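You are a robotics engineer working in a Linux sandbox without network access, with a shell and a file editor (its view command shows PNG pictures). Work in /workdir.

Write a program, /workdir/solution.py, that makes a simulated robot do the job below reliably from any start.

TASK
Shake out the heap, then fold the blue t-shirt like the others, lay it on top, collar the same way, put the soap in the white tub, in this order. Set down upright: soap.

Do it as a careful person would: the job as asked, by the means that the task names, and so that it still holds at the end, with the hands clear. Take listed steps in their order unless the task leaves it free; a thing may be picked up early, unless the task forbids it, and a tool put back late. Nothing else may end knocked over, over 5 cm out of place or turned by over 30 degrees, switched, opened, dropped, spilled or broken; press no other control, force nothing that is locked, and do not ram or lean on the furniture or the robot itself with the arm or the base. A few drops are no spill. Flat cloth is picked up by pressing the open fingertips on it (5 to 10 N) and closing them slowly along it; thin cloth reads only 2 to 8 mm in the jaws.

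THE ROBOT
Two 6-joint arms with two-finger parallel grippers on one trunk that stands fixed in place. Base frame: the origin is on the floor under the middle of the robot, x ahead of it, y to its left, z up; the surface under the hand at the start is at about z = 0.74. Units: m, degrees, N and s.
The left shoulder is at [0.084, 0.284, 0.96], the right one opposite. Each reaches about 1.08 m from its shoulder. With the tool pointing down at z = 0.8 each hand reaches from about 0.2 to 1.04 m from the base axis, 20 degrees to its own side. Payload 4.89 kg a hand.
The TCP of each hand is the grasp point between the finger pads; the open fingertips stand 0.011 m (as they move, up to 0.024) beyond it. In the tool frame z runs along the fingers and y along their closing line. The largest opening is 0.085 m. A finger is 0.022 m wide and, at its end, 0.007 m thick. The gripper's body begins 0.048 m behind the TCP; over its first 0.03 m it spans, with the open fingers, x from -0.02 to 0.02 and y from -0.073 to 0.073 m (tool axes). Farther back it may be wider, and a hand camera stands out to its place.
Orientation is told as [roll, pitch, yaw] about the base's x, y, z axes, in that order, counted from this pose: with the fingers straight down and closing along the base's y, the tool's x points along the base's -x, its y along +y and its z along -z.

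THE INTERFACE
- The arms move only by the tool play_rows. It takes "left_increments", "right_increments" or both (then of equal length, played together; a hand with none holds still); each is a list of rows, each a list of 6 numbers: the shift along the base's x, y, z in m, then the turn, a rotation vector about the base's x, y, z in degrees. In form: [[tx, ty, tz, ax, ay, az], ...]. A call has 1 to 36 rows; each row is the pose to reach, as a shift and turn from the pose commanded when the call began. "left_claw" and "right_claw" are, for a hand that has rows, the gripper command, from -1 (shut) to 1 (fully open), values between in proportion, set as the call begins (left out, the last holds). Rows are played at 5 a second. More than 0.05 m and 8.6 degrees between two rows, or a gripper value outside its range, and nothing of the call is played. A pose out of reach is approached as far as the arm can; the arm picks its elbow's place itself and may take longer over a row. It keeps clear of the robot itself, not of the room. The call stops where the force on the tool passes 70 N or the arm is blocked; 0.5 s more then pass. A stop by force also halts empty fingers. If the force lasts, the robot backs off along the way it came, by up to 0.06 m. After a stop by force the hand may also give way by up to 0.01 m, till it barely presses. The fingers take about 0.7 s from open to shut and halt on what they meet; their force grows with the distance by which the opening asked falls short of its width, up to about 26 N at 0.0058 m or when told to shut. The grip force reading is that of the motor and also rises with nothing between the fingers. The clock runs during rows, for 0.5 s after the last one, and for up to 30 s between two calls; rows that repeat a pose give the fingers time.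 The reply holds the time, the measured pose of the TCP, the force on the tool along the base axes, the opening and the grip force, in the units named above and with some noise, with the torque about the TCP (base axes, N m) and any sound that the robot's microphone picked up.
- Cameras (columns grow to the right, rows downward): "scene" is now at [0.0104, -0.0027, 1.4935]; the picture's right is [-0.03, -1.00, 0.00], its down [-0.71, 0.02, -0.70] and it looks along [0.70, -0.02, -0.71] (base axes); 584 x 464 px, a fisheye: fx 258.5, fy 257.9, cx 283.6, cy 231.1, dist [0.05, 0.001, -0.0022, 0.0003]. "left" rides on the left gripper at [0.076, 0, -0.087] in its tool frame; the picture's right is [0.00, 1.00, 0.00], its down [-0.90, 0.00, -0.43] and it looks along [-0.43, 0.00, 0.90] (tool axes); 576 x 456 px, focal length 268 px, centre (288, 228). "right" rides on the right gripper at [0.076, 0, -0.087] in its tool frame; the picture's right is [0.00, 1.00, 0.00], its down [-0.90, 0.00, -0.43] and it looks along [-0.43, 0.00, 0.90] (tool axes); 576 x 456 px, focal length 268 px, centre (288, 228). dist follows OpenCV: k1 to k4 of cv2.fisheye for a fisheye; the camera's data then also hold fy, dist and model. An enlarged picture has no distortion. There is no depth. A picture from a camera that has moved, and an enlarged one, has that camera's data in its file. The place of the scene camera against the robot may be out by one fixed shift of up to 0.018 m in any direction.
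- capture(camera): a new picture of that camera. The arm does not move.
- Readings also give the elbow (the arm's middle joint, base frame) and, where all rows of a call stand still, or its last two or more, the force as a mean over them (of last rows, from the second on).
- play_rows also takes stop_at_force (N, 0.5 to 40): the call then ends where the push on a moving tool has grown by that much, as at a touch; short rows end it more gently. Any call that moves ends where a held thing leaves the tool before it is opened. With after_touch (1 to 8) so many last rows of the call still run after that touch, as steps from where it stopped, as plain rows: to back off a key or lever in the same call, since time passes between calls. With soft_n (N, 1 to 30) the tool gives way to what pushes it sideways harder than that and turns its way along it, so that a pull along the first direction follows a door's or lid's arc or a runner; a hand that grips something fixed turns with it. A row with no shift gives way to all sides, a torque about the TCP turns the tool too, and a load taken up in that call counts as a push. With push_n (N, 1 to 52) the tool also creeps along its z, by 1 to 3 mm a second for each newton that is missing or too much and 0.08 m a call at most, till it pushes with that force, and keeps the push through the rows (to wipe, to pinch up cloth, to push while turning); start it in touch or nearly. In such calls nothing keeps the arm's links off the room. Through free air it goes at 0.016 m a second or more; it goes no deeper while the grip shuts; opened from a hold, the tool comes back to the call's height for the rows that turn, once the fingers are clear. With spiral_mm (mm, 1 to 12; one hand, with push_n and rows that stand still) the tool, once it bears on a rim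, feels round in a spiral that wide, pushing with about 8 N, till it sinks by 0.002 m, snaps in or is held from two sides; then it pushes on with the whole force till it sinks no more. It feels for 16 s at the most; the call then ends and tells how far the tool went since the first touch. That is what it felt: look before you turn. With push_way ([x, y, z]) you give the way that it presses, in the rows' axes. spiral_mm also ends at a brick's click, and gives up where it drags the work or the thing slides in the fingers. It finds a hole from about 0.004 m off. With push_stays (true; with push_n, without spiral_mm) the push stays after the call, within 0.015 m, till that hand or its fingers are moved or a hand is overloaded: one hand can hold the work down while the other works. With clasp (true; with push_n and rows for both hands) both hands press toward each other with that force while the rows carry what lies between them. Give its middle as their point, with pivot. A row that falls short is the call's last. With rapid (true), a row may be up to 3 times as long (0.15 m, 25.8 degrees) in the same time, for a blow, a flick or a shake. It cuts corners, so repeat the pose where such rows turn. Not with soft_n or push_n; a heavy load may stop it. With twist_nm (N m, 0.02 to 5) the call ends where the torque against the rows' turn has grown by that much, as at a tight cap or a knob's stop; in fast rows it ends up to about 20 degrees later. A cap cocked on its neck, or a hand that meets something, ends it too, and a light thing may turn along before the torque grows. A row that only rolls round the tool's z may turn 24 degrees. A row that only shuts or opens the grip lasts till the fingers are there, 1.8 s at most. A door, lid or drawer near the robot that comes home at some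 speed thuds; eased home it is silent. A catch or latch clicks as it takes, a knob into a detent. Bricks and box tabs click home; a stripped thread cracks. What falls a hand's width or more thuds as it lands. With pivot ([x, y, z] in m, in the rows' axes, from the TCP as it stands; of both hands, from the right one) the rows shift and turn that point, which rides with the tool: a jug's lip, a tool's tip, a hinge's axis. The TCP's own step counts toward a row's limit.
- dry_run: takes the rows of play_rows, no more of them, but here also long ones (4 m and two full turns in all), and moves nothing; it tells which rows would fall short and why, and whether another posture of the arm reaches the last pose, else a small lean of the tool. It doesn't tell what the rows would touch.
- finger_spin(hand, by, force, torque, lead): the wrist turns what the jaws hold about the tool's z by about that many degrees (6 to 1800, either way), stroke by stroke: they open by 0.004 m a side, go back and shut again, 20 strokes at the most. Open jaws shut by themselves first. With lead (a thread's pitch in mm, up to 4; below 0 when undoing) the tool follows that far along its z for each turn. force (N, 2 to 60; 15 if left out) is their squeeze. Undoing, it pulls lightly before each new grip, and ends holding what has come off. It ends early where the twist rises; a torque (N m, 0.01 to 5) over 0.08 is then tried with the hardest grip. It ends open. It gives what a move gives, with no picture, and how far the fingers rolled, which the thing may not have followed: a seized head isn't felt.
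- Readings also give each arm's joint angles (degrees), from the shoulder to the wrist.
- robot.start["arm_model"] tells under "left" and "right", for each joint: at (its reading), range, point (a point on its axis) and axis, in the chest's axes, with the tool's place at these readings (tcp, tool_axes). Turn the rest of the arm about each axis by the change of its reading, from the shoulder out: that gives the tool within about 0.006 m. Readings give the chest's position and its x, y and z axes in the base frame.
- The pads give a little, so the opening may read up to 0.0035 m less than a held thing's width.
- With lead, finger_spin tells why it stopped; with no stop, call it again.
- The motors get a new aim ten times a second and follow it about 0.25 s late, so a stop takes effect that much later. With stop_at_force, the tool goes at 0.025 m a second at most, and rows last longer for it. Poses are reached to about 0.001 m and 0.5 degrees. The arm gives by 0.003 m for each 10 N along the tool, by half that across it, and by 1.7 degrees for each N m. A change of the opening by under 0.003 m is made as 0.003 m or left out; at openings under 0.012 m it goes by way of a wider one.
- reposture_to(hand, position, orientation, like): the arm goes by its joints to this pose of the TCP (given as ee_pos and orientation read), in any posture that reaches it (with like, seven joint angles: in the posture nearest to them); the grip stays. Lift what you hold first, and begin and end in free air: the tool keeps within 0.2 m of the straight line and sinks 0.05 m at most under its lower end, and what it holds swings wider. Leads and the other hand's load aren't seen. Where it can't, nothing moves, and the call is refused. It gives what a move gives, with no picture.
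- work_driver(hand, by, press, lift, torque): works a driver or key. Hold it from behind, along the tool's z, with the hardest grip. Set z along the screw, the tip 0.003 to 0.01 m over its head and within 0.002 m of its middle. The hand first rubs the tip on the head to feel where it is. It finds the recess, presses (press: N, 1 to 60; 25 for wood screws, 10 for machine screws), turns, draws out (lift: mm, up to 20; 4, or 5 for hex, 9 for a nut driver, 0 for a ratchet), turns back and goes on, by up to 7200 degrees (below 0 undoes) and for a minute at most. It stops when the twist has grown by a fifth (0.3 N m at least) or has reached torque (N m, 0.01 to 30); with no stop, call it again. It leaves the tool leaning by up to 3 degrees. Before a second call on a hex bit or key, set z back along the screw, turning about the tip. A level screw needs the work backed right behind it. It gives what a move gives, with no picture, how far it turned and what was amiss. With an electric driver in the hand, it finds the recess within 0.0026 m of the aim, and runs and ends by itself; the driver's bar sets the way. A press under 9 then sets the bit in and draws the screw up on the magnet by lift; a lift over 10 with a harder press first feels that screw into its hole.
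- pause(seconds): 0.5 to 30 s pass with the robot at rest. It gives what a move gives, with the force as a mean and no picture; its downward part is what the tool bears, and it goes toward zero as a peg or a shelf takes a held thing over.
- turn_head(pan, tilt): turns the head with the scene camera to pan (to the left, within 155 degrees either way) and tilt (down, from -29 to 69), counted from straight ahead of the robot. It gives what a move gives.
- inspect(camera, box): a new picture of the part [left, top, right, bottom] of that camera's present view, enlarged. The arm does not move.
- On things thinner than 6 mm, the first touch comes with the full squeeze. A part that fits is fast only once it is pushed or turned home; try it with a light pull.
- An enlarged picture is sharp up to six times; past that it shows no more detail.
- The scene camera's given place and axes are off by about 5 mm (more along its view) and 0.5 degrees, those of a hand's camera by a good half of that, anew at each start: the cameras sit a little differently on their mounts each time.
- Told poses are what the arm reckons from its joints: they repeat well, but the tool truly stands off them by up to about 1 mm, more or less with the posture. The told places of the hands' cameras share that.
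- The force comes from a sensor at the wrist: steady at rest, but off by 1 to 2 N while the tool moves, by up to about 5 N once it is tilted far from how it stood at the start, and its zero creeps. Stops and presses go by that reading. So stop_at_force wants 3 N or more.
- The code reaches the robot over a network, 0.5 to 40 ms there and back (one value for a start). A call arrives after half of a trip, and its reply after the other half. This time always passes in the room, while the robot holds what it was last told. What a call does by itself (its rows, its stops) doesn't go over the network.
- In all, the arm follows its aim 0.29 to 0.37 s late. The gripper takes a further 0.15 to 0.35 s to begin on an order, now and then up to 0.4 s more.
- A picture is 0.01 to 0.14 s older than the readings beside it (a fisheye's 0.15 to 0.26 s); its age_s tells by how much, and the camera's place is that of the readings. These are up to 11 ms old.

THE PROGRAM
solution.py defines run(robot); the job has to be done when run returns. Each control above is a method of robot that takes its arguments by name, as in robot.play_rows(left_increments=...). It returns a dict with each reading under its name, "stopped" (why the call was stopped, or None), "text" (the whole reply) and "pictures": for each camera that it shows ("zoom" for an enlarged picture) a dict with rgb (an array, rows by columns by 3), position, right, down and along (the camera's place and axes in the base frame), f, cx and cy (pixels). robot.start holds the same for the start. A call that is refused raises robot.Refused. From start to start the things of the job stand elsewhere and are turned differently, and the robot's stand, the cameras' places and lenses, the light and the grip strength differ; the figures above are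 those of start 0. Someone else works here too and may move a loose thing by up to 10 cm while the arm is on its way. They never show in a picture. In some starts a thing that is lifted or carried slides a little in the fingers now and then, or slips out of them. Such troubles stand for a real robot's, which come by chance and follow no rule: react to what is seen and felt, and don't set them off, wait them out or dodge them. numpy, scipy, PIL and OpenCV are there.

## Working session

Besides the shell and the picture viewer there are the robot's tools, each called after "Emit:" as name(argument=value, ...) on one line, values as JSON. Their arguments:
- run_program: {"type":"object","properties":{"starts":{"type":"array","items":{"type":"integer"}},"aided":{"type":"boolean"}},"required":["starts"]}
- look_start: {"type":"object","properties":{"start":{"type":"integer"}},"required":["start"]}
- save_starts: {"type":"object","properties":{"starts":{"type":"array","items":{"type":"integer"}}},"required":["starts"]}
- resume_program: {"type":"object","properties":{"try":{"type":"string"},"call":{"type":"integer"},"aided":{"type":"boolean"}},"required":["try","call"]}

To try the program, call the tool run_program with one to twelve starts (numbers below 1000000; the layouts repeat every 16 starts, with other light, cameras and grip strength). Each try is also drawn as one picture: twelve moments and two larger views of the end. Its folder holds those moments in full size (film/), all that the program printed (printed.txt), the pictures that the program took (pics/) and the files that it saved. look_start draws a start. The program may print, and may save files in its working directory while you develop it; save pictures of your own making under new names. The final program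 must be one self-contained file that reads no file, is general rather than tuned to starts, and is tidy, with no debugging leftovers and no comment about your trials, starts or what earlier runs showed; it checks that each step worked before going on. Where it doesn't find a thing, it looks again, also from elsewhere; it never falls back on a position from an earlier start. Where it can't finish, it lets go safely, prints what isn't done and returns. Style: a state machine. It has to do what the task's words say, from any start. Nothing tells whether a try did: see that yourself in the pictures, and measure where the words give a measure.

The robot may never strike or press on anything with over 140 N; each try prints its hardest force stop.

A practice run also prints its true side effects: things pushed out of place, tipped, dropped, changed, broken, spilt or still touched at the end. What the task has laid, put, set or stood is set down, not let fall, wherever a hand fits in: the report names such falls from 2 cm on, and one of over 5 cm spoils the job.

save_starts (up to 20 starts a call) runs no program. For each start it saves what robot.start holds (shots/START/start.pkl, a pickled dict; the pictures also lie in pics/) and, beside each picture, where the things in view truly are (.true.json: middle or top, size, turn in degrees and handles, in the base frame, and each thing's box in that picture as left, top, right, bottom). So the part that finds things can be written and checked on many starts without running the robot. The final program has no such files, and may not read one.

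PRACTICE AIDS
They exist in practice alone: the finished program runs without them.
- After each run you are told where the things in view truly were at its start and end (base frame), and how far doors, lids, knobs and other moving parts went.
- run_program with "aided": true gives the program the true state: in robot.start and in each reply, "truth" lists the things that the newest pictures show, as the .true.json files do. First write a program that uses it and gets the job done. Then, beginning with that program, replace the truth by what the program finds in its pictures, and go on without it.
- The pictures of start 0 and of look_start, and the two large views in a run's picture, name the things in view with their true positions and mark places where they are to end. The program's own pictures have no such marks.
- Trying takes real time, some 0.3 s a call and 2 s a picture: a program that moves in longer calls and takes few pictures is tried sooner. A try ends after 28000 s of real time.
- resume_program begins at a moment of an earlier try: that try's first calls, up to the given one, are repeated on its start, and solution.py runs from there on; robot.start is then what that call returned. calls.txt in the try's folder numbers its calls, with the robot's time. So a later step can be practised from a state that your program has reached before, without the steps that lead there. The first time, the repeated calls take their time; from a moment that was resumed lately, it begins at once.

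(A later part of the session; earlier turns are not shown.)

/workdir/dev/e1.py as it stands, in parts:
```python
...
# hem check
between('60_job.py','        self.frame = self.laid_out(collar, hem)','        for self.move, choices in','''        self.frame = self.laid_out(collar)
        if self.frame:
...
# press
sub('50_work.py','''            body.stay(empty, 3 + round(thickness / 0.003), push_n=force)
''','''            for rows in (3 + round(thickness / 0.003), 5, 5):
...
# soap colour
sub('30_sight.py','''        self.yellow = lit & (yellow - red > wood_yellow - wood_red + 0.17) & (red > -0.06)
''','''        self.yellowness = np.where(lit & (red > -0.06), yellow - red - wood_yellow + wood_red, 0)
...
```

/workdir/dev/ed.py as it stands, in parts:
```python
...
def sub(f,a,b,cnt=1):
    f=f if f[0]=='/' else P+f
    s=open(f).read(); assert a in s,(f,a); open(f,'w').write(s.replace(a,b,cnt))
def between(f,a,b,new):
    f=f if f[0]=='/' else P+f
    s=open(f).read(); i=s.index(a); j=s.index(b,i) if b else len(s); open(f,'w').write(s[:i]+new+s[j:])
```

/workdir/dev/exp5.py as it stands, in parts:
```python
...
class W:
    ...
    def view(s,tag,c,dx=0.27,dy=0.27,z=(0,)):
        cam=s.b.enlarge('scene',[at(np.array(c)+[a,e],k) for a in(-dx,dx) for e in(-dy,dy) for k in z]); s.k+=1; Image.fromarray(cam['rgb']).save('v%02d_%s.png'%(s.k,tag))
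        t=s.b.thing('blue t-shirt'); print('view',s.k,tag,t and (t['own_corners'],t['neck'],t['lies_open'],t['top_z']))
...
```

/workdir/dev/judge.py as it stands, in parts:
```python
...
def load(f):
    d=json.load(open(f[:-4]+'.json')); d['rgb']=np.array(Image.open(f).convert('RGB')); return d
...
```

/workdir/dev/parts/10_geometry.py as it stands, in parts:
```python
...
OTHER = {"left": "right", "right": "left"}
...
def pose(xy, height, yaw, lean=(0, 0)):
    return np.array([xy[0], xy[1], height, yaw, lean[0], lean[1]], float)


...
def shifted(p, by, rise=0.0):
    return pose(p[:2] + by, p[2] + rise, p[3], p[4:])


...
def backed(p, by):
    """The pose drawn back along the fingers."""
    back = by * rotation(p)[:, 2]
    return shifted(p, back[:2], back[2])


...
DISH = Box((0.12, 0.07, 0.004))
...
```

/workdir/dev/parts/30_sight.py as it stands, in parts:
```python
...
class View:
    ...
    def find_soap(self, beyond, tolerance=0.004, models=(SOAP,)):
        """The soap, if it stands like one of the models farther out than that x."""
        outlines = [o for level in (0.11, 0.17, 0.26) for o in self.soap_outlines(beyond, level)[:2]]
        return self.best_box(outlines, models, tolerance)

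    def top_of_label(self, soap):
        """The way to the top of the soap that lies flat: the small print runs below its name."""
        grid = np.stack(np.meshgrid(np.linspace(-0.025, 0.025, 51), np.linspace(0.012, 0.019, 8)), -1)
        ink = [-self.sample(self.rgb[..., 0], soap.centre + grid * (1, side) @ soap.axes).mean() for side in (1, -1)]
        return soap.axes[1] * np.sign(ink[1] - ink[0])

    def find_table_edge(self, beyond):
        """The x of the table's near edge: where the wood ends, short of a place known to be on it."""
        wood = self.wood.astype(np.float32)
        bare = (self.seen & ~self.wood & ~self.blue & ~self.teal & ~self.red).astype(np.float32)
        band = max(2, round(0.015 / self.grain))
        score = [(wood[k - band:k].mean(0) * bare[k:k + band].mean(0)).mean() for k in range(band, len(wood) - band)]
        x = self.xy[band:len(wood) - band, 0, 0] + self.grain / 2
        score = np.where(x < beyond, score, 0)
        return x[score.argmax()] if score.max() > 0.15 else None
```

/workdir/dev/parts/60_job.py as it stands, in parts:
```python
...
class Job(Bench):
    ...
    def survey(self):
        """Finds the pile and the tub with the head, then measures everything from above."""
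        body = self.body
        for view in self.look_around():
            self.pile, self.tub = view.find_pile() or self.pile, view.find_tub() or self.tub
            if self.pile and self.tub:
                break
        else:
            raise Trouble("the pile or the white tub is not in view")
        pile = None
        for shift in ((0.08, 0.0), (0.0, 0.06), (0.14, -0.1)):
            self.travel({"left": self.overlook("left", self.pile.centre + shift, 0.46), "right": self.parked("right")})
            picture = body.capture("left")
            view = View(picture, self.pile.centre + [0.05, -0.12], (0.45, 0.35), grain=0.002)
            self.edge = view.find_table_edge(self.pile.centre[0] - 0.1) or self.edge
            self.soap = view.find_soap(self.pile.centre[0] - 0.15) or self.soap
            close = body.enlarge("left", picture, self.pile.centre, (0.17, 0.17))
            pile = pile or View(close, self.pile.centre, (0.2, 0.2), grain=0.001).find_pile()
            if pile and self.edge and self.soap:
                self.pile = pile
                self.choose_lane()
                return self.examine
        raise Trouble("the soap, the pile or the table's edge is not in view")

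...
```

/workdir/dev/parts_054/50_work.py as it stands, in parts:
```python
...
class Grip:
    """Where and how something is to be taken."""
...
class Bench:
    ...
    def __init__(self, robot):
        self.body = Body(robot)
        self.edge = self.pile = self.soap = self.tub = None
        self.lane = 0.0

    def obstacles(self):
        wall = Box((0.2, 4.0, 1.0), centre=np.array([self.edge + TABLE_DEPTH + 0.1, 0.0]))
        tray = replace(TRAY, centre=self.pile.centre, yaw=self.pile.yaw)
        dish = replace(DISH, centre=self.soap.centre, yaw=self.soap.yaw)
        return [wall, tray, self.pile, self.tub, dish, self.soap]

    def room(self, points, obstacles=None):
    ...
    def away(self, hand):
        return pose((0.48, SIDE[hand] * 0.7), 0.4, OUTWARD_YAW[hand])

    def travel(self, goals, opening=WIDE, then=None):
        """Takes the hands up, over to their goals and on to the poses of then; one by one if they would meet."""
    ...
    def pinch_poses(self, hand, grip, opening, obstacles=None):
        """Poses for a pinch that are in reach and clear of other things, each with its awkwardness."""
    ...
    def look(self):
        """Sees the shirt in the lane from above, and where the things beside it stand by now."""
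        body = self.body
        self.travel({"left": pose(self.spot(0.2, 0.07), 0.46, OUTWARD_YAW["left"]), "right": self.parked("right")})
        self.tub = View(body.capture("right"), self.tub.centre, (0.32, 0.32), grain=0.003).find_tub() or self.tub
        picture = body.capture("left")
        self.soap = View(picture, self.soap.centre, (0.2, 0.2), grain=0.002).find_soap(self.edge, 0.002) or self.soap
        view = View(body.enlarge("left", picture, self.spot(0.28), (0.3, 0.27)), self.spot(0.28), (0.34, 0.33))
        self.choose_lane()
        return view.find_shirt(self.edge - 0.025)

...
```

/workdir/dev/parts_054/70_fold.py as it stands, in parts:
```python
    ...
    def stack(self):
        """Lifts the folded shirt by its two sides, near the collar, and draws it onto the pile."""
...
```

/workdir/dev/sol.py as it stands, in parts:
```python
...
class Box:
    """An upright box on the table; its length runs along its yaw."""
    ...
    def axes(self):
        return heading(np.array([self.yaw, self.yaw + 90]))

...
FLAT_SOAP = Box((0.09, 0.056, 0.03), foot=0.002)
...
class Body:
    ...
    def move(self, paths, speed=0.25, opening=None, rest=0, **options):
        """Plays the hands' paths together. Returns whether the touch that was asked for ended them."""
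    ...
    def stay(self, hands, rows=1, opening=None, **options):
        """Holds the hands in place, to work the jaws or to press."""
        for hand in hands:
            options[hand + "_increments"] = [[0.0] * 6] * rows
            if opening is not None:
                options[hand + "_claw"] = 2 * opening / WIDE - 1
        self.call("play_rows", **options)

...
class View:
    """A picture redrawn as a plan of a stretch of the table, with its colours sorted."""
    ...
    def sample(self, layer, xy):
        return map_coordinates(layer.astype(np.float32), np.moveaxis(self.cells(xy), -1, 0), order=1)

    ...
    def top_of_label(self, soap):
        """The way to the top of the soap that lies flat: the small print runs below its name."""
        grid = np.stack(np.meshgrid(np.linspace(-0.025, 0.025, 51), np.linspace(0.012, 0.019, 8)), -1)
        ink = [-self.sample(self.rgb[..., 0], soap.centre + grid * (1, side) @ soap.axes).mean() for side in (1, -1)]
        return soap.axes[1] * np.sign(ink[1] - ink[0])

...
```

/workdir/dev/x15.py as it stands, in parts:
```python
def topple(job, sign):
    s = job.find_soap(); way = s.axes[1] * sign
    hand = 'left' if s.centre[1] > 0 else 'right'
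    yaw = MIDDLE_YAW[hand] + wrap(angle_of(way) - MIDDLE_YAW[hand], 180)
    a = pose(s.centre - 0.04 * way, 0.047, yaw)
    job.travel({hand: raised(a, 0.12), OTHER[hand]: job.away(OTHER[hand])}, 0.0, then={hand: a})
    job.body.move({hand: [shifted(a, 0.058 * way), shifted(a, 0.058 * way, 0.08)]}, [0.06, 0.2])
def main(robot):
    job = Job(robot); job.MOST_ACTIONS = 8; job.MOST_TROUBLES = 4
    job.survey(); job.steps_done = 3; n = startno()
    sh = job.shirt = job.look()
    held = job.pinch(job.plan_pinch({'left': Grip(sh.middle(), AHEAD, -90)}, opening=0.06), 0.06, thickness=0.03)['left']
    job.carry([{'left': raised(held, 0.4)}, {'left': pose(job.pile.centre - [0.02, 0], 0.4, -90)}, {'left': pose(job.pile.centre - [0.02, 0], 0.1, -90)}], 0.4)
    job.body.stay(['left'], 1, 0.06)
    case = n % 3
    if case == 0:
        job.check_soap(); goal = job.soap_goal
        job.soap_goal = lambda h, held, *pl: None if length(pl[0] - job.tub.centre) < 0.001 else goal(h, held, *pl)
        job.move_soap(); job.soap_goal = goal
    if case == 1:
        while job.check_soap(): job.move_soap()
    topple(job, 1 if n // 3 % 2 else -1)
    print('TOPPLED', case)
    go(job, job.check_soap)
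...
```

Emit:
run_program(starts=[600,601,602,603,604,605], aided=true)

```text
start 600: the program ran to its end; ended at 249 s after 151 calls; force stops 0; side effects: none; picture: runs/055_start600/film.png
truly, at the start (base frame, m): blue t-shirt middle [0.597, 0.01, 0.775], its own corners (two of the hem, then the upper outer ends) [[0.678, 0.005, 0.742], [0.602, -0.013, 0.741], [0.58, 0.108, 0.741], [0.658, -0.063, 0.743]], the middle of its top edge [0.506, 0.063, 0.741], 17% lying open; soap middle [0.788, 0.378, 0.772], turned 100.0 degrees; wash tub top [0.539, -0.346, 0.744], turned -88.0 degrees; white tub middle [0.539, -0.346, 0.777], turned -88.0 degrees; folded red t-shirt middle [0.528, 0.426, 0.775], turned -97.0 degrees; folded white t-shirt middle [0.534, 0.421, 0.754], turned -98.0 degrees; t-shirt tray middle [0.532, 0.426, 0.746], turned -98.0 degrees
truly, at the end (base frame, m): blue t-shirt middle [0.509, 0.438, 0.825], its own corners (two of the hem, then the upper outer ends) [[0.561, 0.468, 0.787], [0.499, 0.429, 0.797], [0.479, 0.503, 0.786], [0.536, 0.355, 0.789]], the middle of its top edge [0.454, 0.463, 0.787], 14% lying open; soap middle [0.561, -0.1, 0.755], turned -90.0 degrees; wash tub top [0.539, -0.346, 0.744], turned -88.0 degrees; green shorts middle [0.527, 0.867, 0.777], its own corners (two of the hem, then the upper outer ends) [[0.475, 0.876, 0.745], [0.48, 0.759, 0.745], [0.588, 0.744, 0.747], [0.615, 0.894, 0.747]], the middle of its top edge [0.543, 0.789, 0.745], 18% lying open; red tub middle [0.526, 0.858, 0.777], turned -90.0 degrees

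start 601: the program ran to its end; ended at 77 s after 45 calls; force stops 0; side effects: none; picture: runs/055_start601/film.png
truly, at the start (base frame, m): blue t-shirt middle [0.697, 0.06, 0.775], its own corners (two of the hem, then the upper outer ends) [[0.778, 0.055, 0.742], [0.702, 0.037, 0.741], [0.68, 0.158, 0.741], [0.758, -0.013, 0.743]], the middle of its top edge [0.606, 0.113, 0.741], 17% lying open; soap middle [0.881, 0.373, 0.772], turned -109.0 degrees; wash tub top [0.604, -0.302, 0.744], turned -81.0 degrees; white tub middle [0.604, -0.302, 0.777], turned -81.0 degrees; folded red t-shirt middle [0.628, 0.426, 0.775], turned -93.0 degrees; folded white t-shirt middle [0.634, 0.425, 0.754], turned -94.0 degrees; t-shirt tray middle [0.632, 0.426, 0.746], turned -94.0 degrees; small dish middle [0.881, 0.373, 0.745], turned -104.0 degrees
truly, at the end (base frame, m): blue t-shirt middle [0.608, 0.424, 0.823], its own corners (two of the hem, then the upper outer ends) [[0.659, 0.457, 0.787], [0.602, 0.414, 0.805], [0.59, 0.503, 0.786], [0.635, 0.341, 0.79]], the middle of its top edge [0.553, 0.46, 0.787], 14% lying open; soap middle [0.647, -0.321, 0.772], turned -109.0 degrees; wash tub top [0.604, -0.302, 0.744], turned -81.0 degrees

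start 602: the program ran to its end; ended at 74 s after 41 calls; force stops 0; side effects: none; picture: runs/055_start602/film.png
truly, at the start (base frame, m): blue t-shirt middle [0.665, 0.13, 0.775], its own corners (two of the hem, then the upper outer ends) [[0.584, 0.135, 0.742], [0.66, 0.153, 0.741], [0.682, 0.032, 0.741], [0.604, 0.203, 0.743]], the middle of its top edge [0.756, 0.077, 0.741], 17% lying open; soap middle [0.817, 0.35, 0.772], turned -65.0 degrees; wash tub top [0.58, -0.301, 0.744], turned -97.0 degrees; folded red t-shirt middle [0.573, 0.512, 0.775], turned -87.0 degrees; white tub middle [0.58, -0.301, 0.777], turned -97.0 degrees; folded white t-shirt middle [0.583, 0.516, 0.754], turned -88.0 degrees; t-shirt tray middle [0.577, 0.513, 0.746], turned -87.0 degrees; small dish middle [0.817, 0.35, 0.745], turned -60.0 degrees
truly, at the end (base frame, m): blue t-shirt middle [0.553, 0.507, 0.819], its own corners (two of the hem, then the upper outer ends) [[0.513, 0.51, 0.8], [0.568, 0.529, 0.818], [0.581, 0.483, 0.786], [0.478, 0.515, 0.786]], the middle of its top edge [0.614, 0.534, 0.787], 15% lying open; soap middle [0.578, -0.305, 0.772], turned -65.0 degrees; wash tub top [0.58, -0.301, 0.744], turned -97.0 degrees; folded red t-shirt middle [0.573, 0.512, 0.775], turned -87.0 degrees

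start 603: the program ran to its end; ended at 214 s after 132 calls; force stops 0; side effects: none; picture: runs/055_start603/film.png
truly, at the start (base frame, m): blue t-shirt middle [0.615, 0.18, 0.775], its own corners (two of the hem, then the upper outer ends) [[0.534, 0.185, 0.742], [0.61, 0.203, 0.741], [0.632, 0.082, 0.741], [0.554, 0.253, 0.743]], the middle of its top edge [0.706, 0.127, 0.741], 17% lying open; soap middle [0.781, 0.559, 0.772], turned 149.0 degrees; wash tub top [0.541, -0.208, 0.744], turned -74.0 degrees; folded red t-shirt middle [0.535, 0.6, 0.775], turned -91.0 degrees; folded white t-shirt middle [0.542, 0.601, 0.754], turned -93.0 degrees; t-shirt tray middle [0.54, 0.601, 0.746], turned -92.0 degrees; white tub middle [0.541, -0.208, 0.777], turned -74.0 degrees; small dish middle [0.781, 0.559, 0.745], turned 154.0 degrees
truly, at the end (base frame, m): blue t-shirt middle [0.518, 0.593, 0.819], its own corners (two of the hem, then the upper outer ends) [[0.481, 0.585, 0.798], [0.538, 0.595, 0.832], [0.54, 0.536, 0.786], [0.455, 0.602, 0.789]], the middle of its top edge [0.528, 0.655, 0.788], 15% lying open; soap middle [0.56, -0.103, 0.755], turned 90.0 degrees; wash tub top [0.553, -0.301, 0.744], turned -87.0 degrees; folded red t-shirt middle [0.535, 0.6, 0.775], turned -91.0 degrees; folded white t-shirt middle [0.542, 0.601, 0.754], turned -93.0 degrees; t-shirt tray middle [0.54, 0.601, 0.746], turned -92.0 degrees

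start 604: the program ran to its end; ended at 101 s after 59 calls; force stops 0; side effects: none; picture: runs/055_start604/film.png
truly, at the start (base frame, m): blue t-shirt middle [0.765, 0.13, 0.775], its own corners (two of the hem, then the upper outer ends) [[0.684, 0.135, 0.742], [0.76, 0.153, 0.741], [0.782, 0.032, 0.741], [0.704, 0.203, 0.743]], the middle of its top edge [0.856, 0.077, 0.741], 17% lying open; soap middle [0.901, 0.401, 0.772], turned 85.0 degrees; wash tub top [0.731, -0.302, 0.744], turned -83.0 degrees; white tub middle [0.731, -0.302, 0.777], turned -83.0 degrees; folded red t-shirt middle [0.672, 0.564, 0.775], turned -84.0 degrees; folded white t-shirt middle [0.682, 0.571, 0.754], turned -86.0 degrees; t-shirt tray middle [0.676, 0.565, 0.746], turned -85.0 degrees
truly, at the end (base frame, m): blue t-shirt middle [0.653, 0.567, 0.82], its own corners (two of the hem, then the upper outer ends) [[0.616, 0.55, 0.791], [0.665, 0.575, 0.813], [0.681, 0.563, 0.786], [0.591, 0.598, 0.786]], the middle of its top edge [0.713, 0.584, 0.787], 16% lying open; soap middle [0.688, -0.297, 0.772], turned 84.0 degrees; wash tub top [0.731, -0.302, 0.744], turned -83.0 degrees

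start 605: the program ran to its end; ended at 98 s after 55 calls; force stops 0; side effects: none; picture: runs/055_start605/film.png
truly, at the start (base frame, m): blue t-shirt middle [0.697, 0.06, 0.775], its own corners (two of the hem, then the upper outer ends) [[0.778, 0.055, 0.742], [0.702, 0.037, 0.741], [0.68, 0.158, 0.741], [0.758, -0.013, 0.743]], the middle of its top edge [0.606, 0.113, 0.741], 17% lying open; soap middle [0.879, 0.326, 0.772], turned 162.0 degrees; wash tub top [0.658, -0.354, 0.744], turned -84.0 degrees; folded red t-shirt middle [0.615, 0.46, 0.775], turned -90.0 degrees; white tub middle [0.658, -0.354, 0.777], turned -84.0 degrees; folded white t-shirt middle [0.621, 0.462, 0.754], turned -91.0 degrees; t-shirt tray middle [0.619, 0.461, 0.746], turned -90.0 degrees
truly, at the end (base frame, m): blue t-shirt middle [0.596, 0.454, 0.823], its own corners (two of the hem, then the upper outer ends) [[0.655, 0.5, 0.787], [0.597, 0.455, 0.792], [0.58, 0.54, 0.79], [0.607, 0.371, 0.791]], the middle of its top edge [0.545, 0.486, 0.787], 15% lying open; soap middle [0.66, -0.358, 0.772], turned 162.0 degrees; wash tub top [0.658, -0.354, 0.744], turned -84.0 degrees
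```

```bash
cd /workdir/runs; for n in 600 601 602; do echo == $n; sed -n '/TOPPLED/,$p' 055_start$n/log.txt | cut -c1-260 | head -70; done; grep -B14 TOPPLED 055_start601/log.txt | cut -c1-200
```

```text
== 600
TOPPLED 0
STATE check_soap  t60 real 164 call 35
  #36 t63 l(0.480 0.701 0.400|-90 0 -0) F-0,0,0 o85.2 r(0.537 -0.330 0.421|90 -0 -0) F-1,-0,-0 o85.2
  #38 t66 l(0.539 0.030 0.279|-90 -0 0) F-0,-0,0 o85.2 r(0.479 -0.701 0.400|90 0 0) F0,-0,-0 o85.2
SEE 4 Box(size=(0.09, 0.056, 0.03), foot=0.002, centre=array([0.55444853, 0.04270456]), yaw=np.float64(-80.25431458795951)) top [0.99 0.17] {'name': 'soap', 'centre': [0.556, 0.04, 0.755], 'size': [0.09, 0.03, 0.056], 'yaw': 100.0, 'tilt': 90, 'foot_top_z': [0
STATE move_soap  t66 real 169 call 40
  #41 t69 l(0.480 0.700 0.400|-90 0 0) F-0,0,0 o85.2 r(0.554 0.044 0.108|-80 -0 0) F-1,-0,0 o85.2
  #43 t70 r(0.556 0.039 0.061|-80 0 -0) F0,0,0 o85.2
  #44 t73 r(0.556 0.040 0.007|-81 0 -0) F-0,0,0 o85.2
  #45 t76 r(0.556 0.040 0.008|-81 0 -0) F0,0,0 o56.0
  #46 t78 r(0.556 -0.100 0.025|-81 0 -0) F-0,0,-2 o56.0
  #47 t83 r(0.560 -0.100 0.025|90 -0 -0) F-0,-0,-2 o56.0
  #48 t85 r(0.560 -0.100 0.008|90 -0 0) F0,-0,-0 o56.0 stopped in row 6 (right hand): the force on the tool changed by as much as was asked; the commanded pose now lies on the row's line, as far along as the tool got
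  #49 t87 r(0.560 -0.100 0.008|90 -0 0) F-0,0,-0 o81.2
  #50 t88 r(0.561 -0.100 0.107|90 -0 -0) F-1,-0,-1 o81.2
Action 1: move_soap
STATE check_soap  t88 real 181 call 50
  #51 t90 l(0.480 0.700 0.400|-90 0 0) F-0,-0,0 o85.2 r(0.537 -0.330 0.420|90 -0 -0) F-1,0,-0 o85.2
  #53 t93 l(0.499 -0.121 0.279|-90 -0 -0) F-0,0,-0 o85.2 r(0.479 -0.700 0.400|90 -0 0) F-0,-0,-0 o85.2
SEE 5 Box(size=(0.09, 0.056, 0.03), foot=0.002, centre=array([ 0.55895113, -0.09861055]), yaw=np.float64(89.92434581229287)) top [-1.  0.] {'name': 'soap', 'centre': [0.56, -0.101, 0.755], 'size': [0.09, 0.03, 0.056], 'yaw': -90.0, 'tilt': 90, 'foot_top_z': [0
STATE move_soap  t93 real 186 call 55
  #56 t96 l(0.480 0.701 0.399|-90 0 -0) F-0,0,0 o85.2 r(0.560 -0.098 0.107|90 -0 0) F-0,-0,0 o85.2
  #58 t98 r(0.561 -0.102 0.062|90 0 -0) F-0,-0,0 o85.2
  #59 t100 r(0.561 -0.102 0.007|90 -0 0) F0,0,-1 o85.2
  #60 t103 r(0.561 -0.102 0.008|90 -0 0) F0,-0,-1 o56.0
  #61 t105 r(0.561 -0.100 0.025|90 -0 0) F-0,-0,-1 o56.0
  #62 t106 r(0.560 -0.099 0.026|90 -0 0) F-0,-0,-1 o56.0
  #63 t108 r(0.560 -0.100 0.008|90 -0 -0) F0,-0,0 o56.0 stopped in row 6 (right hand): the force on the tool changed by as much as was asked; the commanded pose now lies on the row's line, as far along as the tool got
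  #64 t109 r(0.560 -0.100 0.008|90 -0 0) F0,0,0 o81.2
  #65 t111 r(0.560 -0.100 0.107|90 -0 0) F-0,-0,-0 o81.2
Action 2: move_soap
STATE check_soap  t111 real 195 call 65
  #66 t113 l(0.480 0.700 0.400|-90 -0 -0) F-0,0,0 o85.2 r(0.538 -0.330 0.420|90 -0 0) F-0,1,-1 o85.2
  #68 t116 l(0.500 -0.119 0.280|-90 -0 -0) F0,0,-0 o85.2 r(0.479 -0.700 0.400|90 0 -0) F0,-0,0 o85.2
SEE 6 Box(size=(0.09, 0.056, 0.03), foot=0.002, centre=array([ 0.5590784 , -0.09737599]), yaw=np.float64(-89.65667586189898)) top [-1.   -0.01] {'name': 'soap', 'centre': [0.561, -0.1, 0.755], 'size': [0.09, 0.03, 0.056], 'yaw': -90.0, 'tilt': 90, 'foot_top_z'
STATE move_soap  t116 real 199 call 70
  #71 t119 l(0.480 0.700 0.400|-90 -0 -0) F-0,-0,-0 o85.2 r(0.559 -0.097 0.107|-90 0 -0) F-0,-0,-0 o85.2
  #73 t120 r(0.561 -0.101 0.062|-90 0 -0) F-0,0,-0 o85.2
  #74 t123 r(0.561 -0.101 0.007|-90 0 0) F0,0,-0 o85.2
  #75 t126 r(0.561 -0.101 0.007|-90 -0 0) F0,-0,0 o56.0
  #76 t128 r(0.561 -0.100 0.025|-90 -0 0) F-0,-0,-2 o56.0
  #77 t133 r(0.560 -0.100 0.026|90 -0 -0) F-0,-0,-2 o56.0
  #78 t135 r(0.560 -0.100 0.007|90 -0 -0) F-0,-0,0 o56.0 stopped in row 6 (right hand): the force on the tool changed by as much as was asked; the commanded pose now lies on the row's line, as far along as the tool got
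  #79 t136 r(0.560 -0.100 0.007|90 -0 -0) F0,-0,0 o81.2
  #80 t138 r(0.560 -0.100 0.107|90 -0 -0) F0,-0,-1 o81.2
Action 3: move_soap
STATE check_soap  t138 real 211 call 80
  #81 t140 l(0.480 0.700 0.400|-90 -0 -0) F0,-0,-0 o85.2 r(0.537 -0.331 0.420|90 0 -0) F-0,-0,-1 o85.2
  #83 t143 l(0.500 -0.120 0.279|-90 -0 -0) F0,-0,-0 o85.2 r(0.480 -0.700 0.400|90 -0 0) F0,-0,-1 o85.2
SEE 7 Box(size=(0.09, 0.056, 0.03), foot=0.002, centre=array([ 0.55855303, -0.10035926]), yaw=np.float64(89.69557702310829)) top [ 1.   -0.01] {'name': 'soap', 'centre': [0.561, -0.102, 0.755], 'size': [0.09, 0.03, 0.056], 'yaw': 90.0, 'tilt': 90, 'foot_top_z'
STATE move_soap  t143 real 214 call 85
  #86 t146 l(0.480 0.700 0.401|-90 0 -0) F0,0,-1 o85.2 r(0.559 -0.100 0.107|90 0 0) F-1,0,-0 o85.2
  #88 t147 r(0.561 -0.103 0.061|90 -0 0) F0,-0,0 o85.2
  #89 t150 r(0.562 -0.102 0.017|90 -0 0) F0,0,1 o85.2 stopped in row 4 (right hand): the force on the tool changed by as much as was asked; the commanded pose now lies on the row's line, as far along as the tool got
  #90 t152 r(0.561 -0.103 0.107|89 0 -0) F0,-0,-1 o85.2
move_soap: a finger came down on something
Action 4: move_soap
STATE check_soap  t152 real 219 call 90
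  #91 t154 l(0.480 0.700 0.400|-90 -0 -0) F-0,-0,-0 o85.2 r(0.537 -0.329 0.420|90 0 0) F-0,-0,-1 o85.2
  #93 t156 l(0.498 -0.121 0.281|-90 -0 -0) F-0,-0,-0 o85.2 r(0.480 -0.701 0.400|90 -0 -0) F0,-1,-1 o85.2
SEE 8 Box(size=(0.09, 0.056, 0.03), foot=0.002, centre=array([ 0.49694981, -0.0559586 ]), yaw=np.float64(89.39442205641984)) top [ 1.   -0.01] {'name': 'soap', 'centre': [0.498, -0.058, 0.755], 'size': [0.09, 0.03, 0.056], 'yaw': 89.0, 'tilt': 90, 'foot_top_z'
STATE move_soap  t156 real 222 call 95
  #96 t159 l(0.481 0.701 0.400|-90 0 -0) F-0,0,-0 o85.2 r(0.497 -0.056 0.107|89 0 -0) F0,-0,-0 o85.2
  #98 t160 r(0.498 -0.058 0.062|89 -0 -0) F0,0,-0 o85.2
  #99 t163 r(0.498 -0.059 0.007|89 0 -0) F0,0,0 o85.2
  #100 t166 r(0.498 -0.058 0.007|89 -0 0) F-0,-0,0 o56.0
  #101 t168 r(0.498 -0.101 0.025|89 -0 0) F0,0,-1 o56.0
  #102 t169 r(0.560 -0.099 0.025|90 0 -0) F-0,0,-2 o56.0
  #103 t171 r(0.560 -0.099 0.007|90 0 0) F-0,-0,0 o56.0 stopped in row 6 (right hand): the force on the tool changed by as much as was asked; the commanded pose now lies on the row's line, as far along as the tool got
  #104 t173 r(0.560 -0.099 0.007|90 0 0) F0,-0,-0 o81.2
== 601
TOPPLED 1
STATE check_soap  t70 real 175 call 40
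  #41 t73 l(0.480 0.700 0.400|-90 -0 0) F-0,1,0 o84.8 r(0.601 -0.289 0.420|90 -0 -0) F0,1,-0 o85.1
  #43 t75 l(0.480 0.700 0.400|-90 -0 0) F0,0,-0 o84.8 r(0.544 -0.289 0.281|90 0 0) F1,1,0 o85.1
SEE 5 Box(size=(0.09, 0.03, 0.056), foot=0.004, centre=array([ 0.64910546, -0.32517228]), yaw=np.float64(70.20267367747567)) top [ 1. -0.] {'name': 'soap', 'centre': [0.647, -0.321, 0.772], 'size': [0.09, 0.03, 0.056], 'yaw': -109.0, 'tilt': 0, 'foot_top_z': [
  #45 t77 l(0.480 0.700 0.400|-90 -0 0) F0,-0,-0 o84.8 r(0.480 -0.700 0.400|90 0 -0) F0,1,0 o85.1
END real 179
== 602
TOPPLED 2
STATE check_soap  t34 real 132 call 21
  #22 t38 l(0.480 0.700 0.400|-90 -0 0) F0,0,-0 o85.1 r(0.578 -0.284 0.421|90 0 -0) F-0,0,0 o85.1
  #24 t40 l(0.755 0.328 0.280|-90 -0 0) F0,0,0 o85.1 r(0.480 -0.700 0.399|90 0 0) F0,-0,-0 o85.1
SEE 3 Box(size=(0.09, 0.03, 0.056), foot=0.004, centre=array([0.77460683, 0.32971781]), yaw=np.float64(-65.20062051867704)) top [1. 0.] {'name': 'soap', 'centre': [0.777, 0.33, 0.772], 'size': [0.09, 0.03, 0.056], 'yaw': -64.0, 'tilt': 0, 'foot_top_z': [0.744,
STATE move_soap  t40 real 136 call 25
  #26 t42 l(0.775 0.330 0.118|-65 -0 -0) F0,0,0 o70.4 r(0.480 -0.700 0.401|90 -0 0) F-0,0,0 o70.1
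  #28 t43 l(0.775 0.329 0.073|-65 -0 -0) F-0,0,0 o70.4
  #29 t46 l(0.775 0.329 0.018|-66 0 0) F-0,0,0 o70.4
  #30 t48 l(0.775 0.328 0.018|-66 0 0) F0,0,1 o30.1
  #31 t51 l(0.775 0.085 0.035|-66 0 0) F0,0,-1 o30.1
  #32 t56 l(0.577 -0.305 0.128|-65 0 -0) F0,0,-1 o30.1
  #33 t60 l(0.577 -0.305 0.035|-66 0 0) F0,0,-2 o30.1
  #34 t62 l(0.578 -0.305 0.018|-66 0 0) F0,1,0 o30.1 stopped in row 7 (left hand): the force on the tool changed by as much as was asked; the commanded pose now lies on the row's line, as far along as the tool got
  #35 t64 l(0.578 -0.305 0.018|-66 0 0) F0,0,0 o55.0
  #36 t66 l(0.577 -0.306 0.118|-66 0 0) F0,0,-0 o55.0
Action 1: move_soap
STATE check_soap  t66 real 151 call 36
  #37 t70 l(0.479 0.700 0.400|-90 0 -0) F0,0,0 o85.1 r(0.577 -0.284 0.420|90 -0 0) F0,0,-0 o85.1
  #39 t71 l(0.480 0.699 0.400|-90 0 -0) F0,0,-0 o85.1 r(0.517 -0.286 0.281|90 0 0) F0,-0,0 o85.1
SEE 4 Box(size=(0.09, 0.03, 0.056), foot=0.004, centre=array([ 0.57847935, -0.30620939]), yaw=np.float64(-66.19872872927229)) top [ 1.   -0.01] {'name': 'soap', 'centre': [0.578, -0.305, 0.772], 'size': [0.09, 0.03, 0.056], 'yaw': -65.0, 'tilt': 0, 'foot_top_z
  #41 t74 l(0.480 0.700 0.400|-90 -0 -0) F0,0,-0 o85.1 r(0.480 -0.700 0.400|90 -0 -0) F0,0,-0 o85.1
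END real 157
  #27 t43 l(0.879 0.081 0.035|71 0 0) F-0,1,-1 o30.1
  #28 t48 l(0.602 -0.309 0.127|71 2 -3) F0,0,-1 o30.1
  #29 t52 l(0.602 -0.309 0.035|71 0 -0) F-0,-0,-1 o30.1
  #30 t54 l(0.602 -0.308 0.022|71 0 -0) F0,-0,1 o30.1 stopped in row 5 (left hand): the force on the tool changed by as much as was asked; the commanded pose now lies on the row's line, as far along a
  #31 t55 l(0.602 -0.308 0.022|71 0 -0) F-0,0,0 o55.0
  #32 t56 l(0.601 -0.309 0.121|71 1 -1) F-0,1,-0 o55.0
STATE check_soap  t56 real 166 call 32
  #33 t60 l(0.480 0.700 0.401|-90 -0 0) F-1,0,-0 o85.1 r(0.602 -0.288 0.420|90 -0 0) F0,0,-0 o85.1
  #35 t62 l(0.481 0.700 0.400|-90 -0 0) F-0,-0,1 o85.1 r(0.542 -0.289 0.280|90 -0 0) F0,-0,-0 o85.1
SEE 3 Box(size=(0.09, 0.03, 0.056), foot=0.004, centre=array([ 0.60431669, -0.30947063]), yaw=np.float64(70.53612590641836)) top [ 1. -0.] {'name': 'soap', 'centre': [0.603, -0.306, 0.772], 'size': [0
  #37 t64 l(0.479 0.700 0.400|-90 0 0) F-0,-0,0 o85.1 r(0.544 -0.290 0.280|90 0 -0) F-0,1,1 o85.1
SEE 4 Box(size=(0.09, 0.03, 0.056), foot=0.004, centre=array([ 0.60464605, -0.30937143]), yaw=np.float64(70.51380318204565)) top [ 1. -0.] {'name': 'soap', 'centre': [0.603, -0.306, 0.772], 'size': [0
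  #39 t68 l(0.480 0.700 0.400|-90 -0 0) F-0,-0,0 o0.0 r(0.567 -0.296 0.047|-20 0 0) F1,1,0 o0.0
  #40 t70 r(0.622 -0.316 0.127|-20 0 0) F-1,0,-0 o0.0
TOPPLED 1
```

View /workdir/runs/055_start600/film.png

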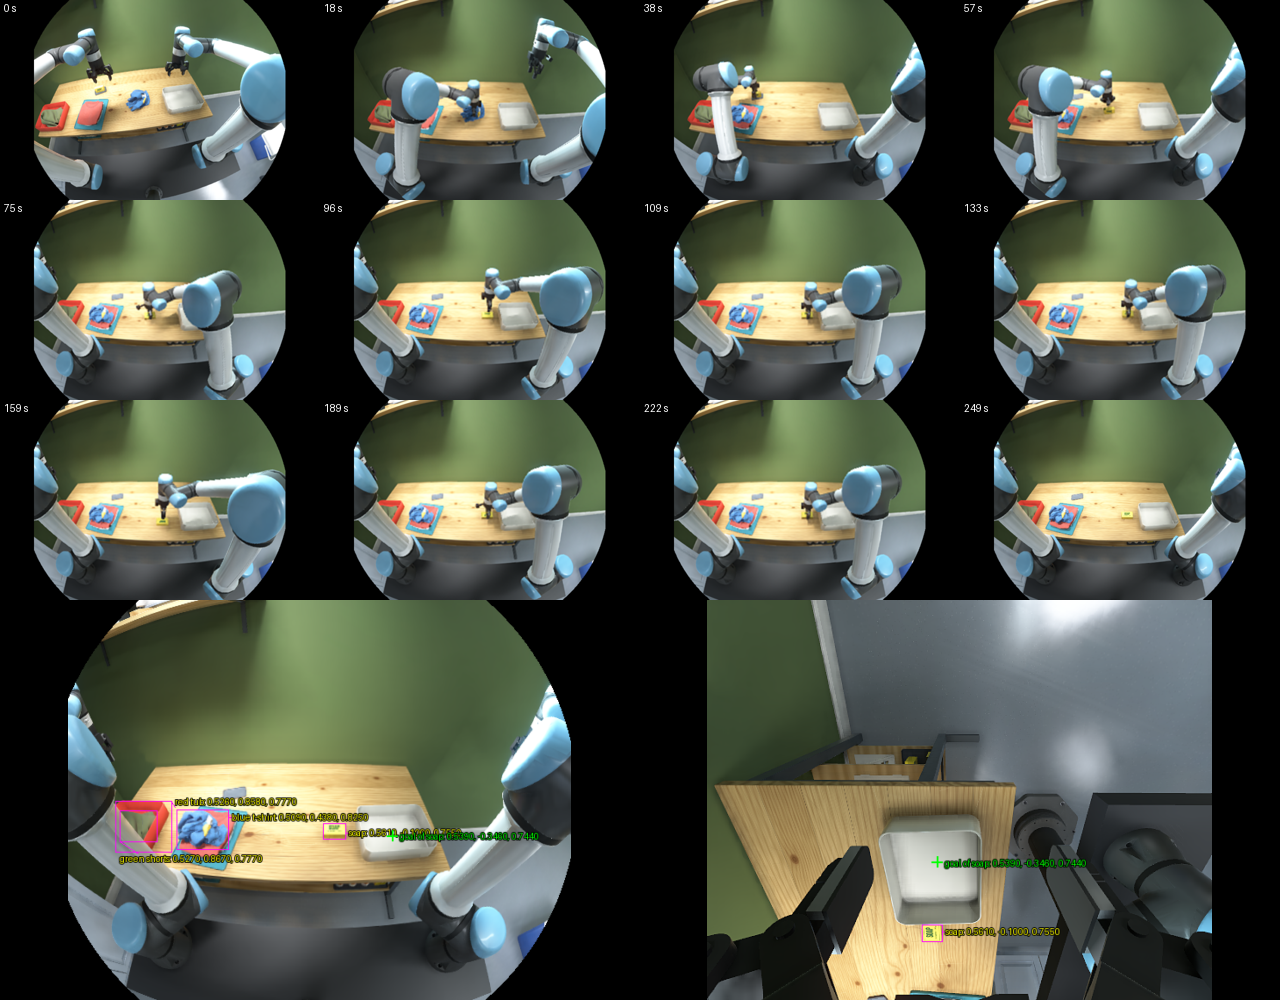

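```bash
cd /workdir/dev; grep -h "^SEE" ../runs/055_start600/log.txt | tail -3 | cut -c1-600; cat > t_lab.py <<'E'
import pickle,glob,sys,numpy as np
from sol import *
from PIL import Image
ims=[]
for f in sorted(glob.glob('/workdir/runs/%s_*/s*.pkl'%sys.argv[1])):
    d=pickle.load(open(f,'rb'))
    if not d['soap'] or tuple(d['soap']['size'])!=FLAT_SOAP.size: continue
    s=Box(**d['soap']); v=View(d['pic'],s.centre,(0.06,0.06),s.top,0.0005)
    ys=np.arange(-0.026,0.0261,0.002)
    prof=[v.sample(v.rgb[...,0],s.centre+np.c_[np.linspace(-0.03,0.03,61),np.full(61,y)]@s.axes).mean() for y in ys]
    print(f[14:],v.top_of_label(s).round(2),s.axes[1].round(2),np.round(prof).astype(int).tolist())
    ims.append(v.rgb)
ims=ims[:18]
while len(ims)%6: ims.append(ims[0]*0)
Image.fromarray(np.vstack([np.hstack(ims[i:i+6]) for i in range(0,len(ims),6)])).save('v/lab.png')
E
python3 t_lab.py 055
```

```text
SEE 9 Box(size=(0.09, 0.056, 0.03), foot=0.002, centre=array([ 0.55868615, -0.09665356]), yaw=np.float64(-89.81904912541572)) top [1. 0.] {'name': 'soap', 'centre': [0.56, -0.099, 0.755], 'size': [0.09, 0.03, 0.056], 'yaw': 90.0, 'tilt': 90, 'foot_top_z': [0.74, 0.77]}
SEE 10 Box(size=(0.09, 0.056, 0.03), foot=0.002, centre=array([ 0.55929399, -0.09941135]), yaw=np.float64(89.9738303685564)) top [-1.  0.] {'name': 'soap', 'centre': [0.561, -0.101, 0.755], 'size': [0.09, 0.03, 0.056], 'yaw': -90.0, 'tilt': 90, 'foot_top_z': [0.74, 0.77]}
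SEE 11 Box(size=(0.09, 0.056, 0.03), foot=0.002, centre=array([ 0.55914058, -0.09710372]), yaw=np.float64(89.88910907622136)) top [-1.  0.] {'name': 'soap', 'centre': [0.561, -0.1, 0.755], 'size': [0.09, 0.03, 0.056], 'yaw': -90.0, 'tilt': 90, 'foot_top_z': [0.74, 0.77]}
055_start600/s04.pkl [0.99 0.17] [0.99 0.17] [123, 117, 70, 111, 110, 72, 60, 67, 72, 71, 71, 80, 77, 77, 80, 94, 128, 129, 123, 99, 101, 135, 139, 142, 145, 112, 150]
055_start600/s05.pkl [-1.  0.] [-1.  0.] [190, 180, 188, 187, 182, 115, 111, 118, 123, 118, 120, 125, 120, 119, 126, 176, 175, 174, 149, 134, 164, 167, 165, 164, 147, 160, 150]
055_start600/s06.pkl [-1.   -0.01] [1.   0.01] [147, 157, 133, 159, 161, 163, 161, 132, 141, 169, 170, 172, 124, 115, 117, 121, 119, 116, 120, 116, 108, 111, 172, 182, 183, 159, 184]
055_start600/s07.pkl [ 1.   -0.01] [-1.    0.01] [203, 115, 201, 200, 198, 195, 149, 151, 189, 195, 194, 144, 129, 128, 130, 134, 126, 128, 131, 126, 118, 133, 177, 175, 100, 172, 161]
055_start600/s08.pkl [ 1.   -0.01] [-1.    0.01] [214, 187, 214, 211, 209, 207, 185, 185, 196, 197, 193, 170, 155, 147, 139, 136, 123, 115, 114, 108, 99, 109, 147, 150, 109, 154, 144]
055_start600/s09.pkl [1. 0.] [1. 0.] [165, 180, 157, 183, 186, 136, 123, 130, 137, 134, 134, 144, 135, 134, 137, 157, 201, 202, 190, 161, 158, 205, 206, 207, 208, 189, 211]
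055_start600/s10.pkl [-1.  0.] [-1.  0.] [199, 154, 197, 196, 178, 120, 121, 125, 128, 124, 129, 130, 127, 124, 133, 185, 184, 183, 146, 143, 173, 176, 174, 172, 116, 169, 156]
055_start600/s11.pkl [-1.  0.] [-1.  0.] [196, 174, 194, 194, 184, 120, 118, 123, 128, 122, 126, 130, 125, 124, 132, 183, 181, 180, 149, 140, 171, 174, 172, 170, 134, 167, 157]
055_start603/s04.pkl [-0.51 -0.86] [0.51 0.86] [168, 168, 168, 169, 170, 171, 162, 136, 159, 174, 176, 171, 118, 110, 116, 122, 116, 113, 119, 114, 105, 114, 185, 187, 188, 184, 189]
055_start603/s05.pkl [ 1. -0.] [-1.  0.] [188, 112, 186, 185, 184, 182, 136, 138, 174, 179, 178, 130, 112, 108, 109, 113, 103, 102, 104, 96, 86, 97, 142, 138, 108, 130, 127]
055_start603/s06.pkl [ 1. -0.] [-1.  0.] [155, 99, 152, 151, 149, 147, 108, 113, 139, 144, 143, 104, 89, 87, 87, 92, 84, 83, 84, 78, 70, 79, 121, 119, 103, 115, 118]
055_start603/s07.pkl [1.   0.01] [1.   0.01] [126, 123, 116, 127, 128, 81, 72, 80, 86, 84, 84, 91, 87, 86, 89, 112, 142, 143, 137, 112, 116, 146, 148, 148, 149, 122, 151]
055_start603/s08.pkl [-1.  0.] [-1.  0.] [142, 126, 141, 140, 134, 79, 76, 82, 85, 80, 82, 85, 80, 77, 85, 132, 131, 131, 112, 99, 124, 127, 125, 124, 118, 121, 124]
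055_start603/s09.pkl [-1.  0.] [-1.  0.] [139, 130, 138, 137, 134, 78, 73, 79, 84, 79, 81, 83, 79, 76, 84, 132, 132, 131, 115, 99, 124, 127, 126, 125, 123, 124, 125]
055_start603/s10.pkl [-1.  0.] [-1.  0.] [143, 119, 142, 141, 133, 80, 77, 83, 86, 82, 84, 86, 82, 80, 88, 137, 136, 136, 115, 103, 132, 134, 133, 132, 123, 130, 133]
055_start603/s11.pkl [-1.    0.01] [-1.    0.01] [151, 148, 150, 149, 147, 86, 79, 87, 91, 86, 89, 93, 87, 84, 92, 141, 144, 143, 130, 109, 134, 142, 140, 139, 138, 137, 140]
```

View /workdir/dev/v/lab.png

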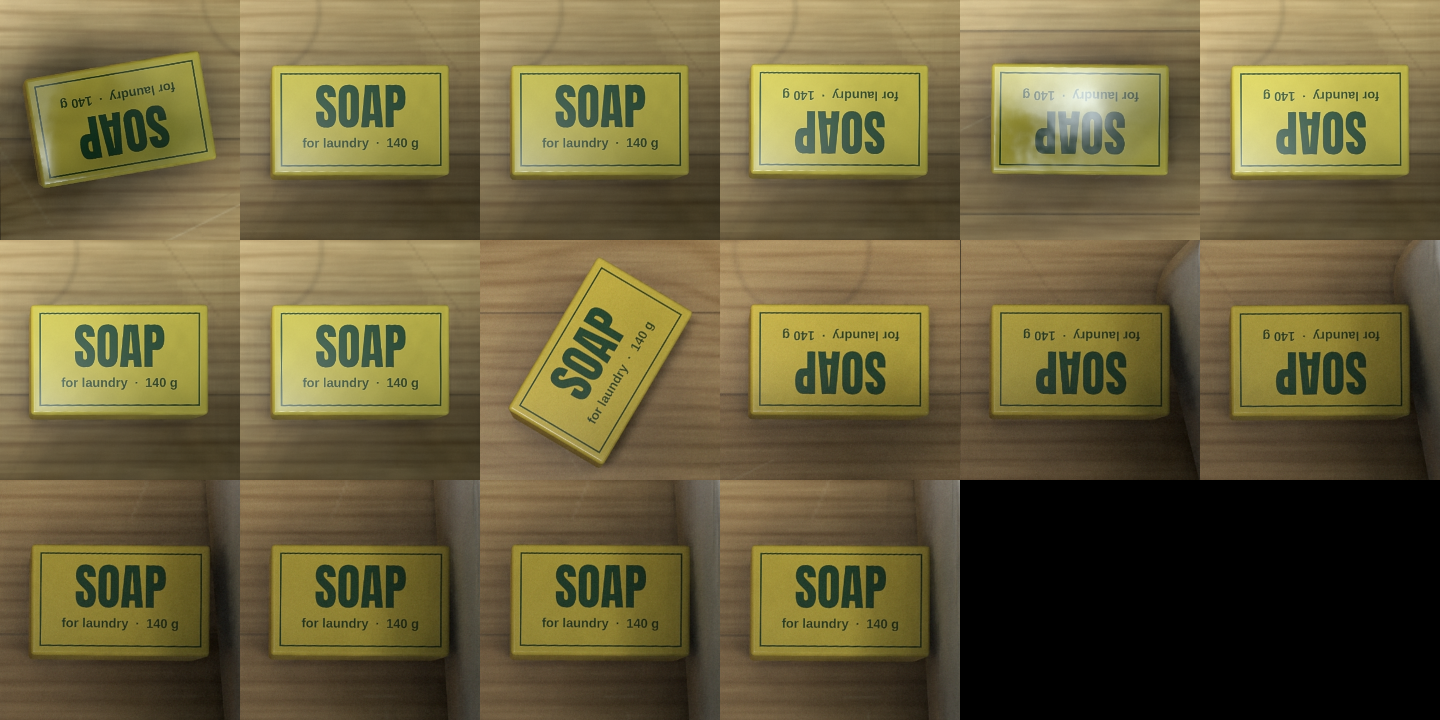

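```bash
cd /workdir/dev; python3 - <<'E'
from ed import *
between('30_sight.py','    def top_of_label','    def find_table_edge','''    def top_of_label(self, soap):
        """The way to the top of the soap that lies flat: its name is printed in the upper half."""
        grid = np.stack(np.meshgrid(np.linspace(-0.023, 0.023, 47), np.linspace(0.005, 0.015, 11)), -1)
        halves = [self.sample(self.rgb[..., 0], soap.centre + grid * (1, side) @ soap.axes) for side in (1, -1)]
        ink = [1 - half.mean() / np.percentile(half, 90) for half in halves]
        return soap.axes[1] if ink[0] > ink[1] else -soap.axes[1]

''')
sub('50_work.py','self.edge = self.pile = self.soap = self.tub = None','self.edge = self.pile = self.soap = self.dish = self.tub = None')
sub('50_work.py','''        dish = replace(DISH, centre=self.soap.centre, yaw=self.soap.yaw)
        return [wall, tray, self.pile, self.tub, dish, self.soap]
''','''        return [wall, tray, self.pile, self.tub, self.dish, self.soap]

    def note_soap(self, soap):
        """Notes where the soap stands on its dish, if it was seen."""
        if soap:
            self.soap, self.dish = soap, replace(DISH, centre=soap.centre, yaw=soap.yaw)
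''')
sub('50_work.py','''        self.soap = View(picture, self.soap.centre, (0.2, 0.2), grain=0.002).find_soap(self.edge, 0.002) or self.soap
''','''        self.note_soap(View(picture, self.soap.centre, (0.2, 0.2), grain=0.002).find_soap(self.edge, 0.002))
''')
sub('60_job.py','''            self.soap = view.find_soap(self.pile.centre[0] - 0.15) or self.soap
''','''            self.note_soap(view.find_soap(self.pile.centre[0] - 0.15))
''')
s=open('x15.py').read()
a=s.index('def topple'); b=s.index('def main')
s=s[:a]+'''def topple(job, sign):
    s = job.soap = job.find_soap(); way = s.axes[1] * sign
    hand = 'left' if s.centre[1] > 0 else 'right'
    p = min(job.pinch_poses(hand, Grip(s.centre, s.axes[1], 0, slew=0, floor=0.04), 0.05, job.obstacles()[:1]), key=lambda o: o[0])[1]
    job.travel({hand: backed(p, 0.1), OTHER[hand]: job.away(OTHER[hand])}, 0.06, then={hand: p})
    job.body.stay([hand], 1, 0.0)
    q = pose(p, p[2] + 0.02, p[3], p[4:] + 42 * way)
    job.body.move({hand: [shifted(p, 0, 0.02), q]}, 0.1)
    job.body.stay([hand], 3, 0.085)
    job.body.move({hand: [shifted(backed(q, 0.06), 0, 0.06)]}, 0.1)
'''+s[b:]
open('x15.py','w').write(s)
E
grep -n "self.soap\b" parts/70_fold.py parts/60_job.py parts/50_work.py; python3 build.py x15; python3 t_lab.py 055 | cut -c1-50
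```

```text
parts/60_job.py:85:            if pile and self.edge and self.soap:
parts/50_work.py:19:        self.edge = self.pile = self.soap = self.dish = self.tub = None
parts/50_work.py:25:        return [wall, tray, self.pile, self.tub, self.dish, self.soap]
parts/50_work.py:30:            self.soap, self.dish = soap, replace(DISH, centre=soap.centre, yaw=soap.yaw)
parts/50_work.py:180:        self.note_soap(View(picture, self.soap.centre, (0.2, 0.2), grain=0.002).find_soap(self.edge, 0.002))
055_start600/s04.pkl [-0.99 -0.17] [0.99 0.17] [12
055_start600/s05.pkl [ 1. -0.] [-1.  0.] [190, 180
055_start600/s06.pkl [1.   0.01] [1.   0.01] [147,
055_start600/s07.pkl [-1.    0.01] [-1.    0.01] [
055_start600/s08.pkl [-1.    0.01] [-1.    0.01] [
055_start600/s09.pkl [-1. -0.] [1. 0.] [165, 180, 
055_start600/s10.pkl [ 1. -0.] [-1.  0.] [199, 154
055_start600/s11.pkl [ 1. -0.] [-1.  0.] [196, 174
055_start603/s04.pkl [0.51 0.86] [0.51 0.86] [168,
055_start603/s05.pkl [-1.  0.] [-1.  0.] [188, 112
055_start603/s06.pkl [-1.  0.] [-1.  0.] [155, 99,
055_start603/s07.pkl [-1.   -0.01] [1.   0.01] [12
055_start603/s08.pkl [ 1. -0.] [-1.  0.] [142, 126
055_start603/s09.pkl [ 1. -0.] [-1.  0.] [139, 130
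055_start603/s10.pkl [ 1. -0.] [-1.  0.] [143, 119
055_start603/s11.pkl [ 1.   -0.01] [-1.    0.01] [
```

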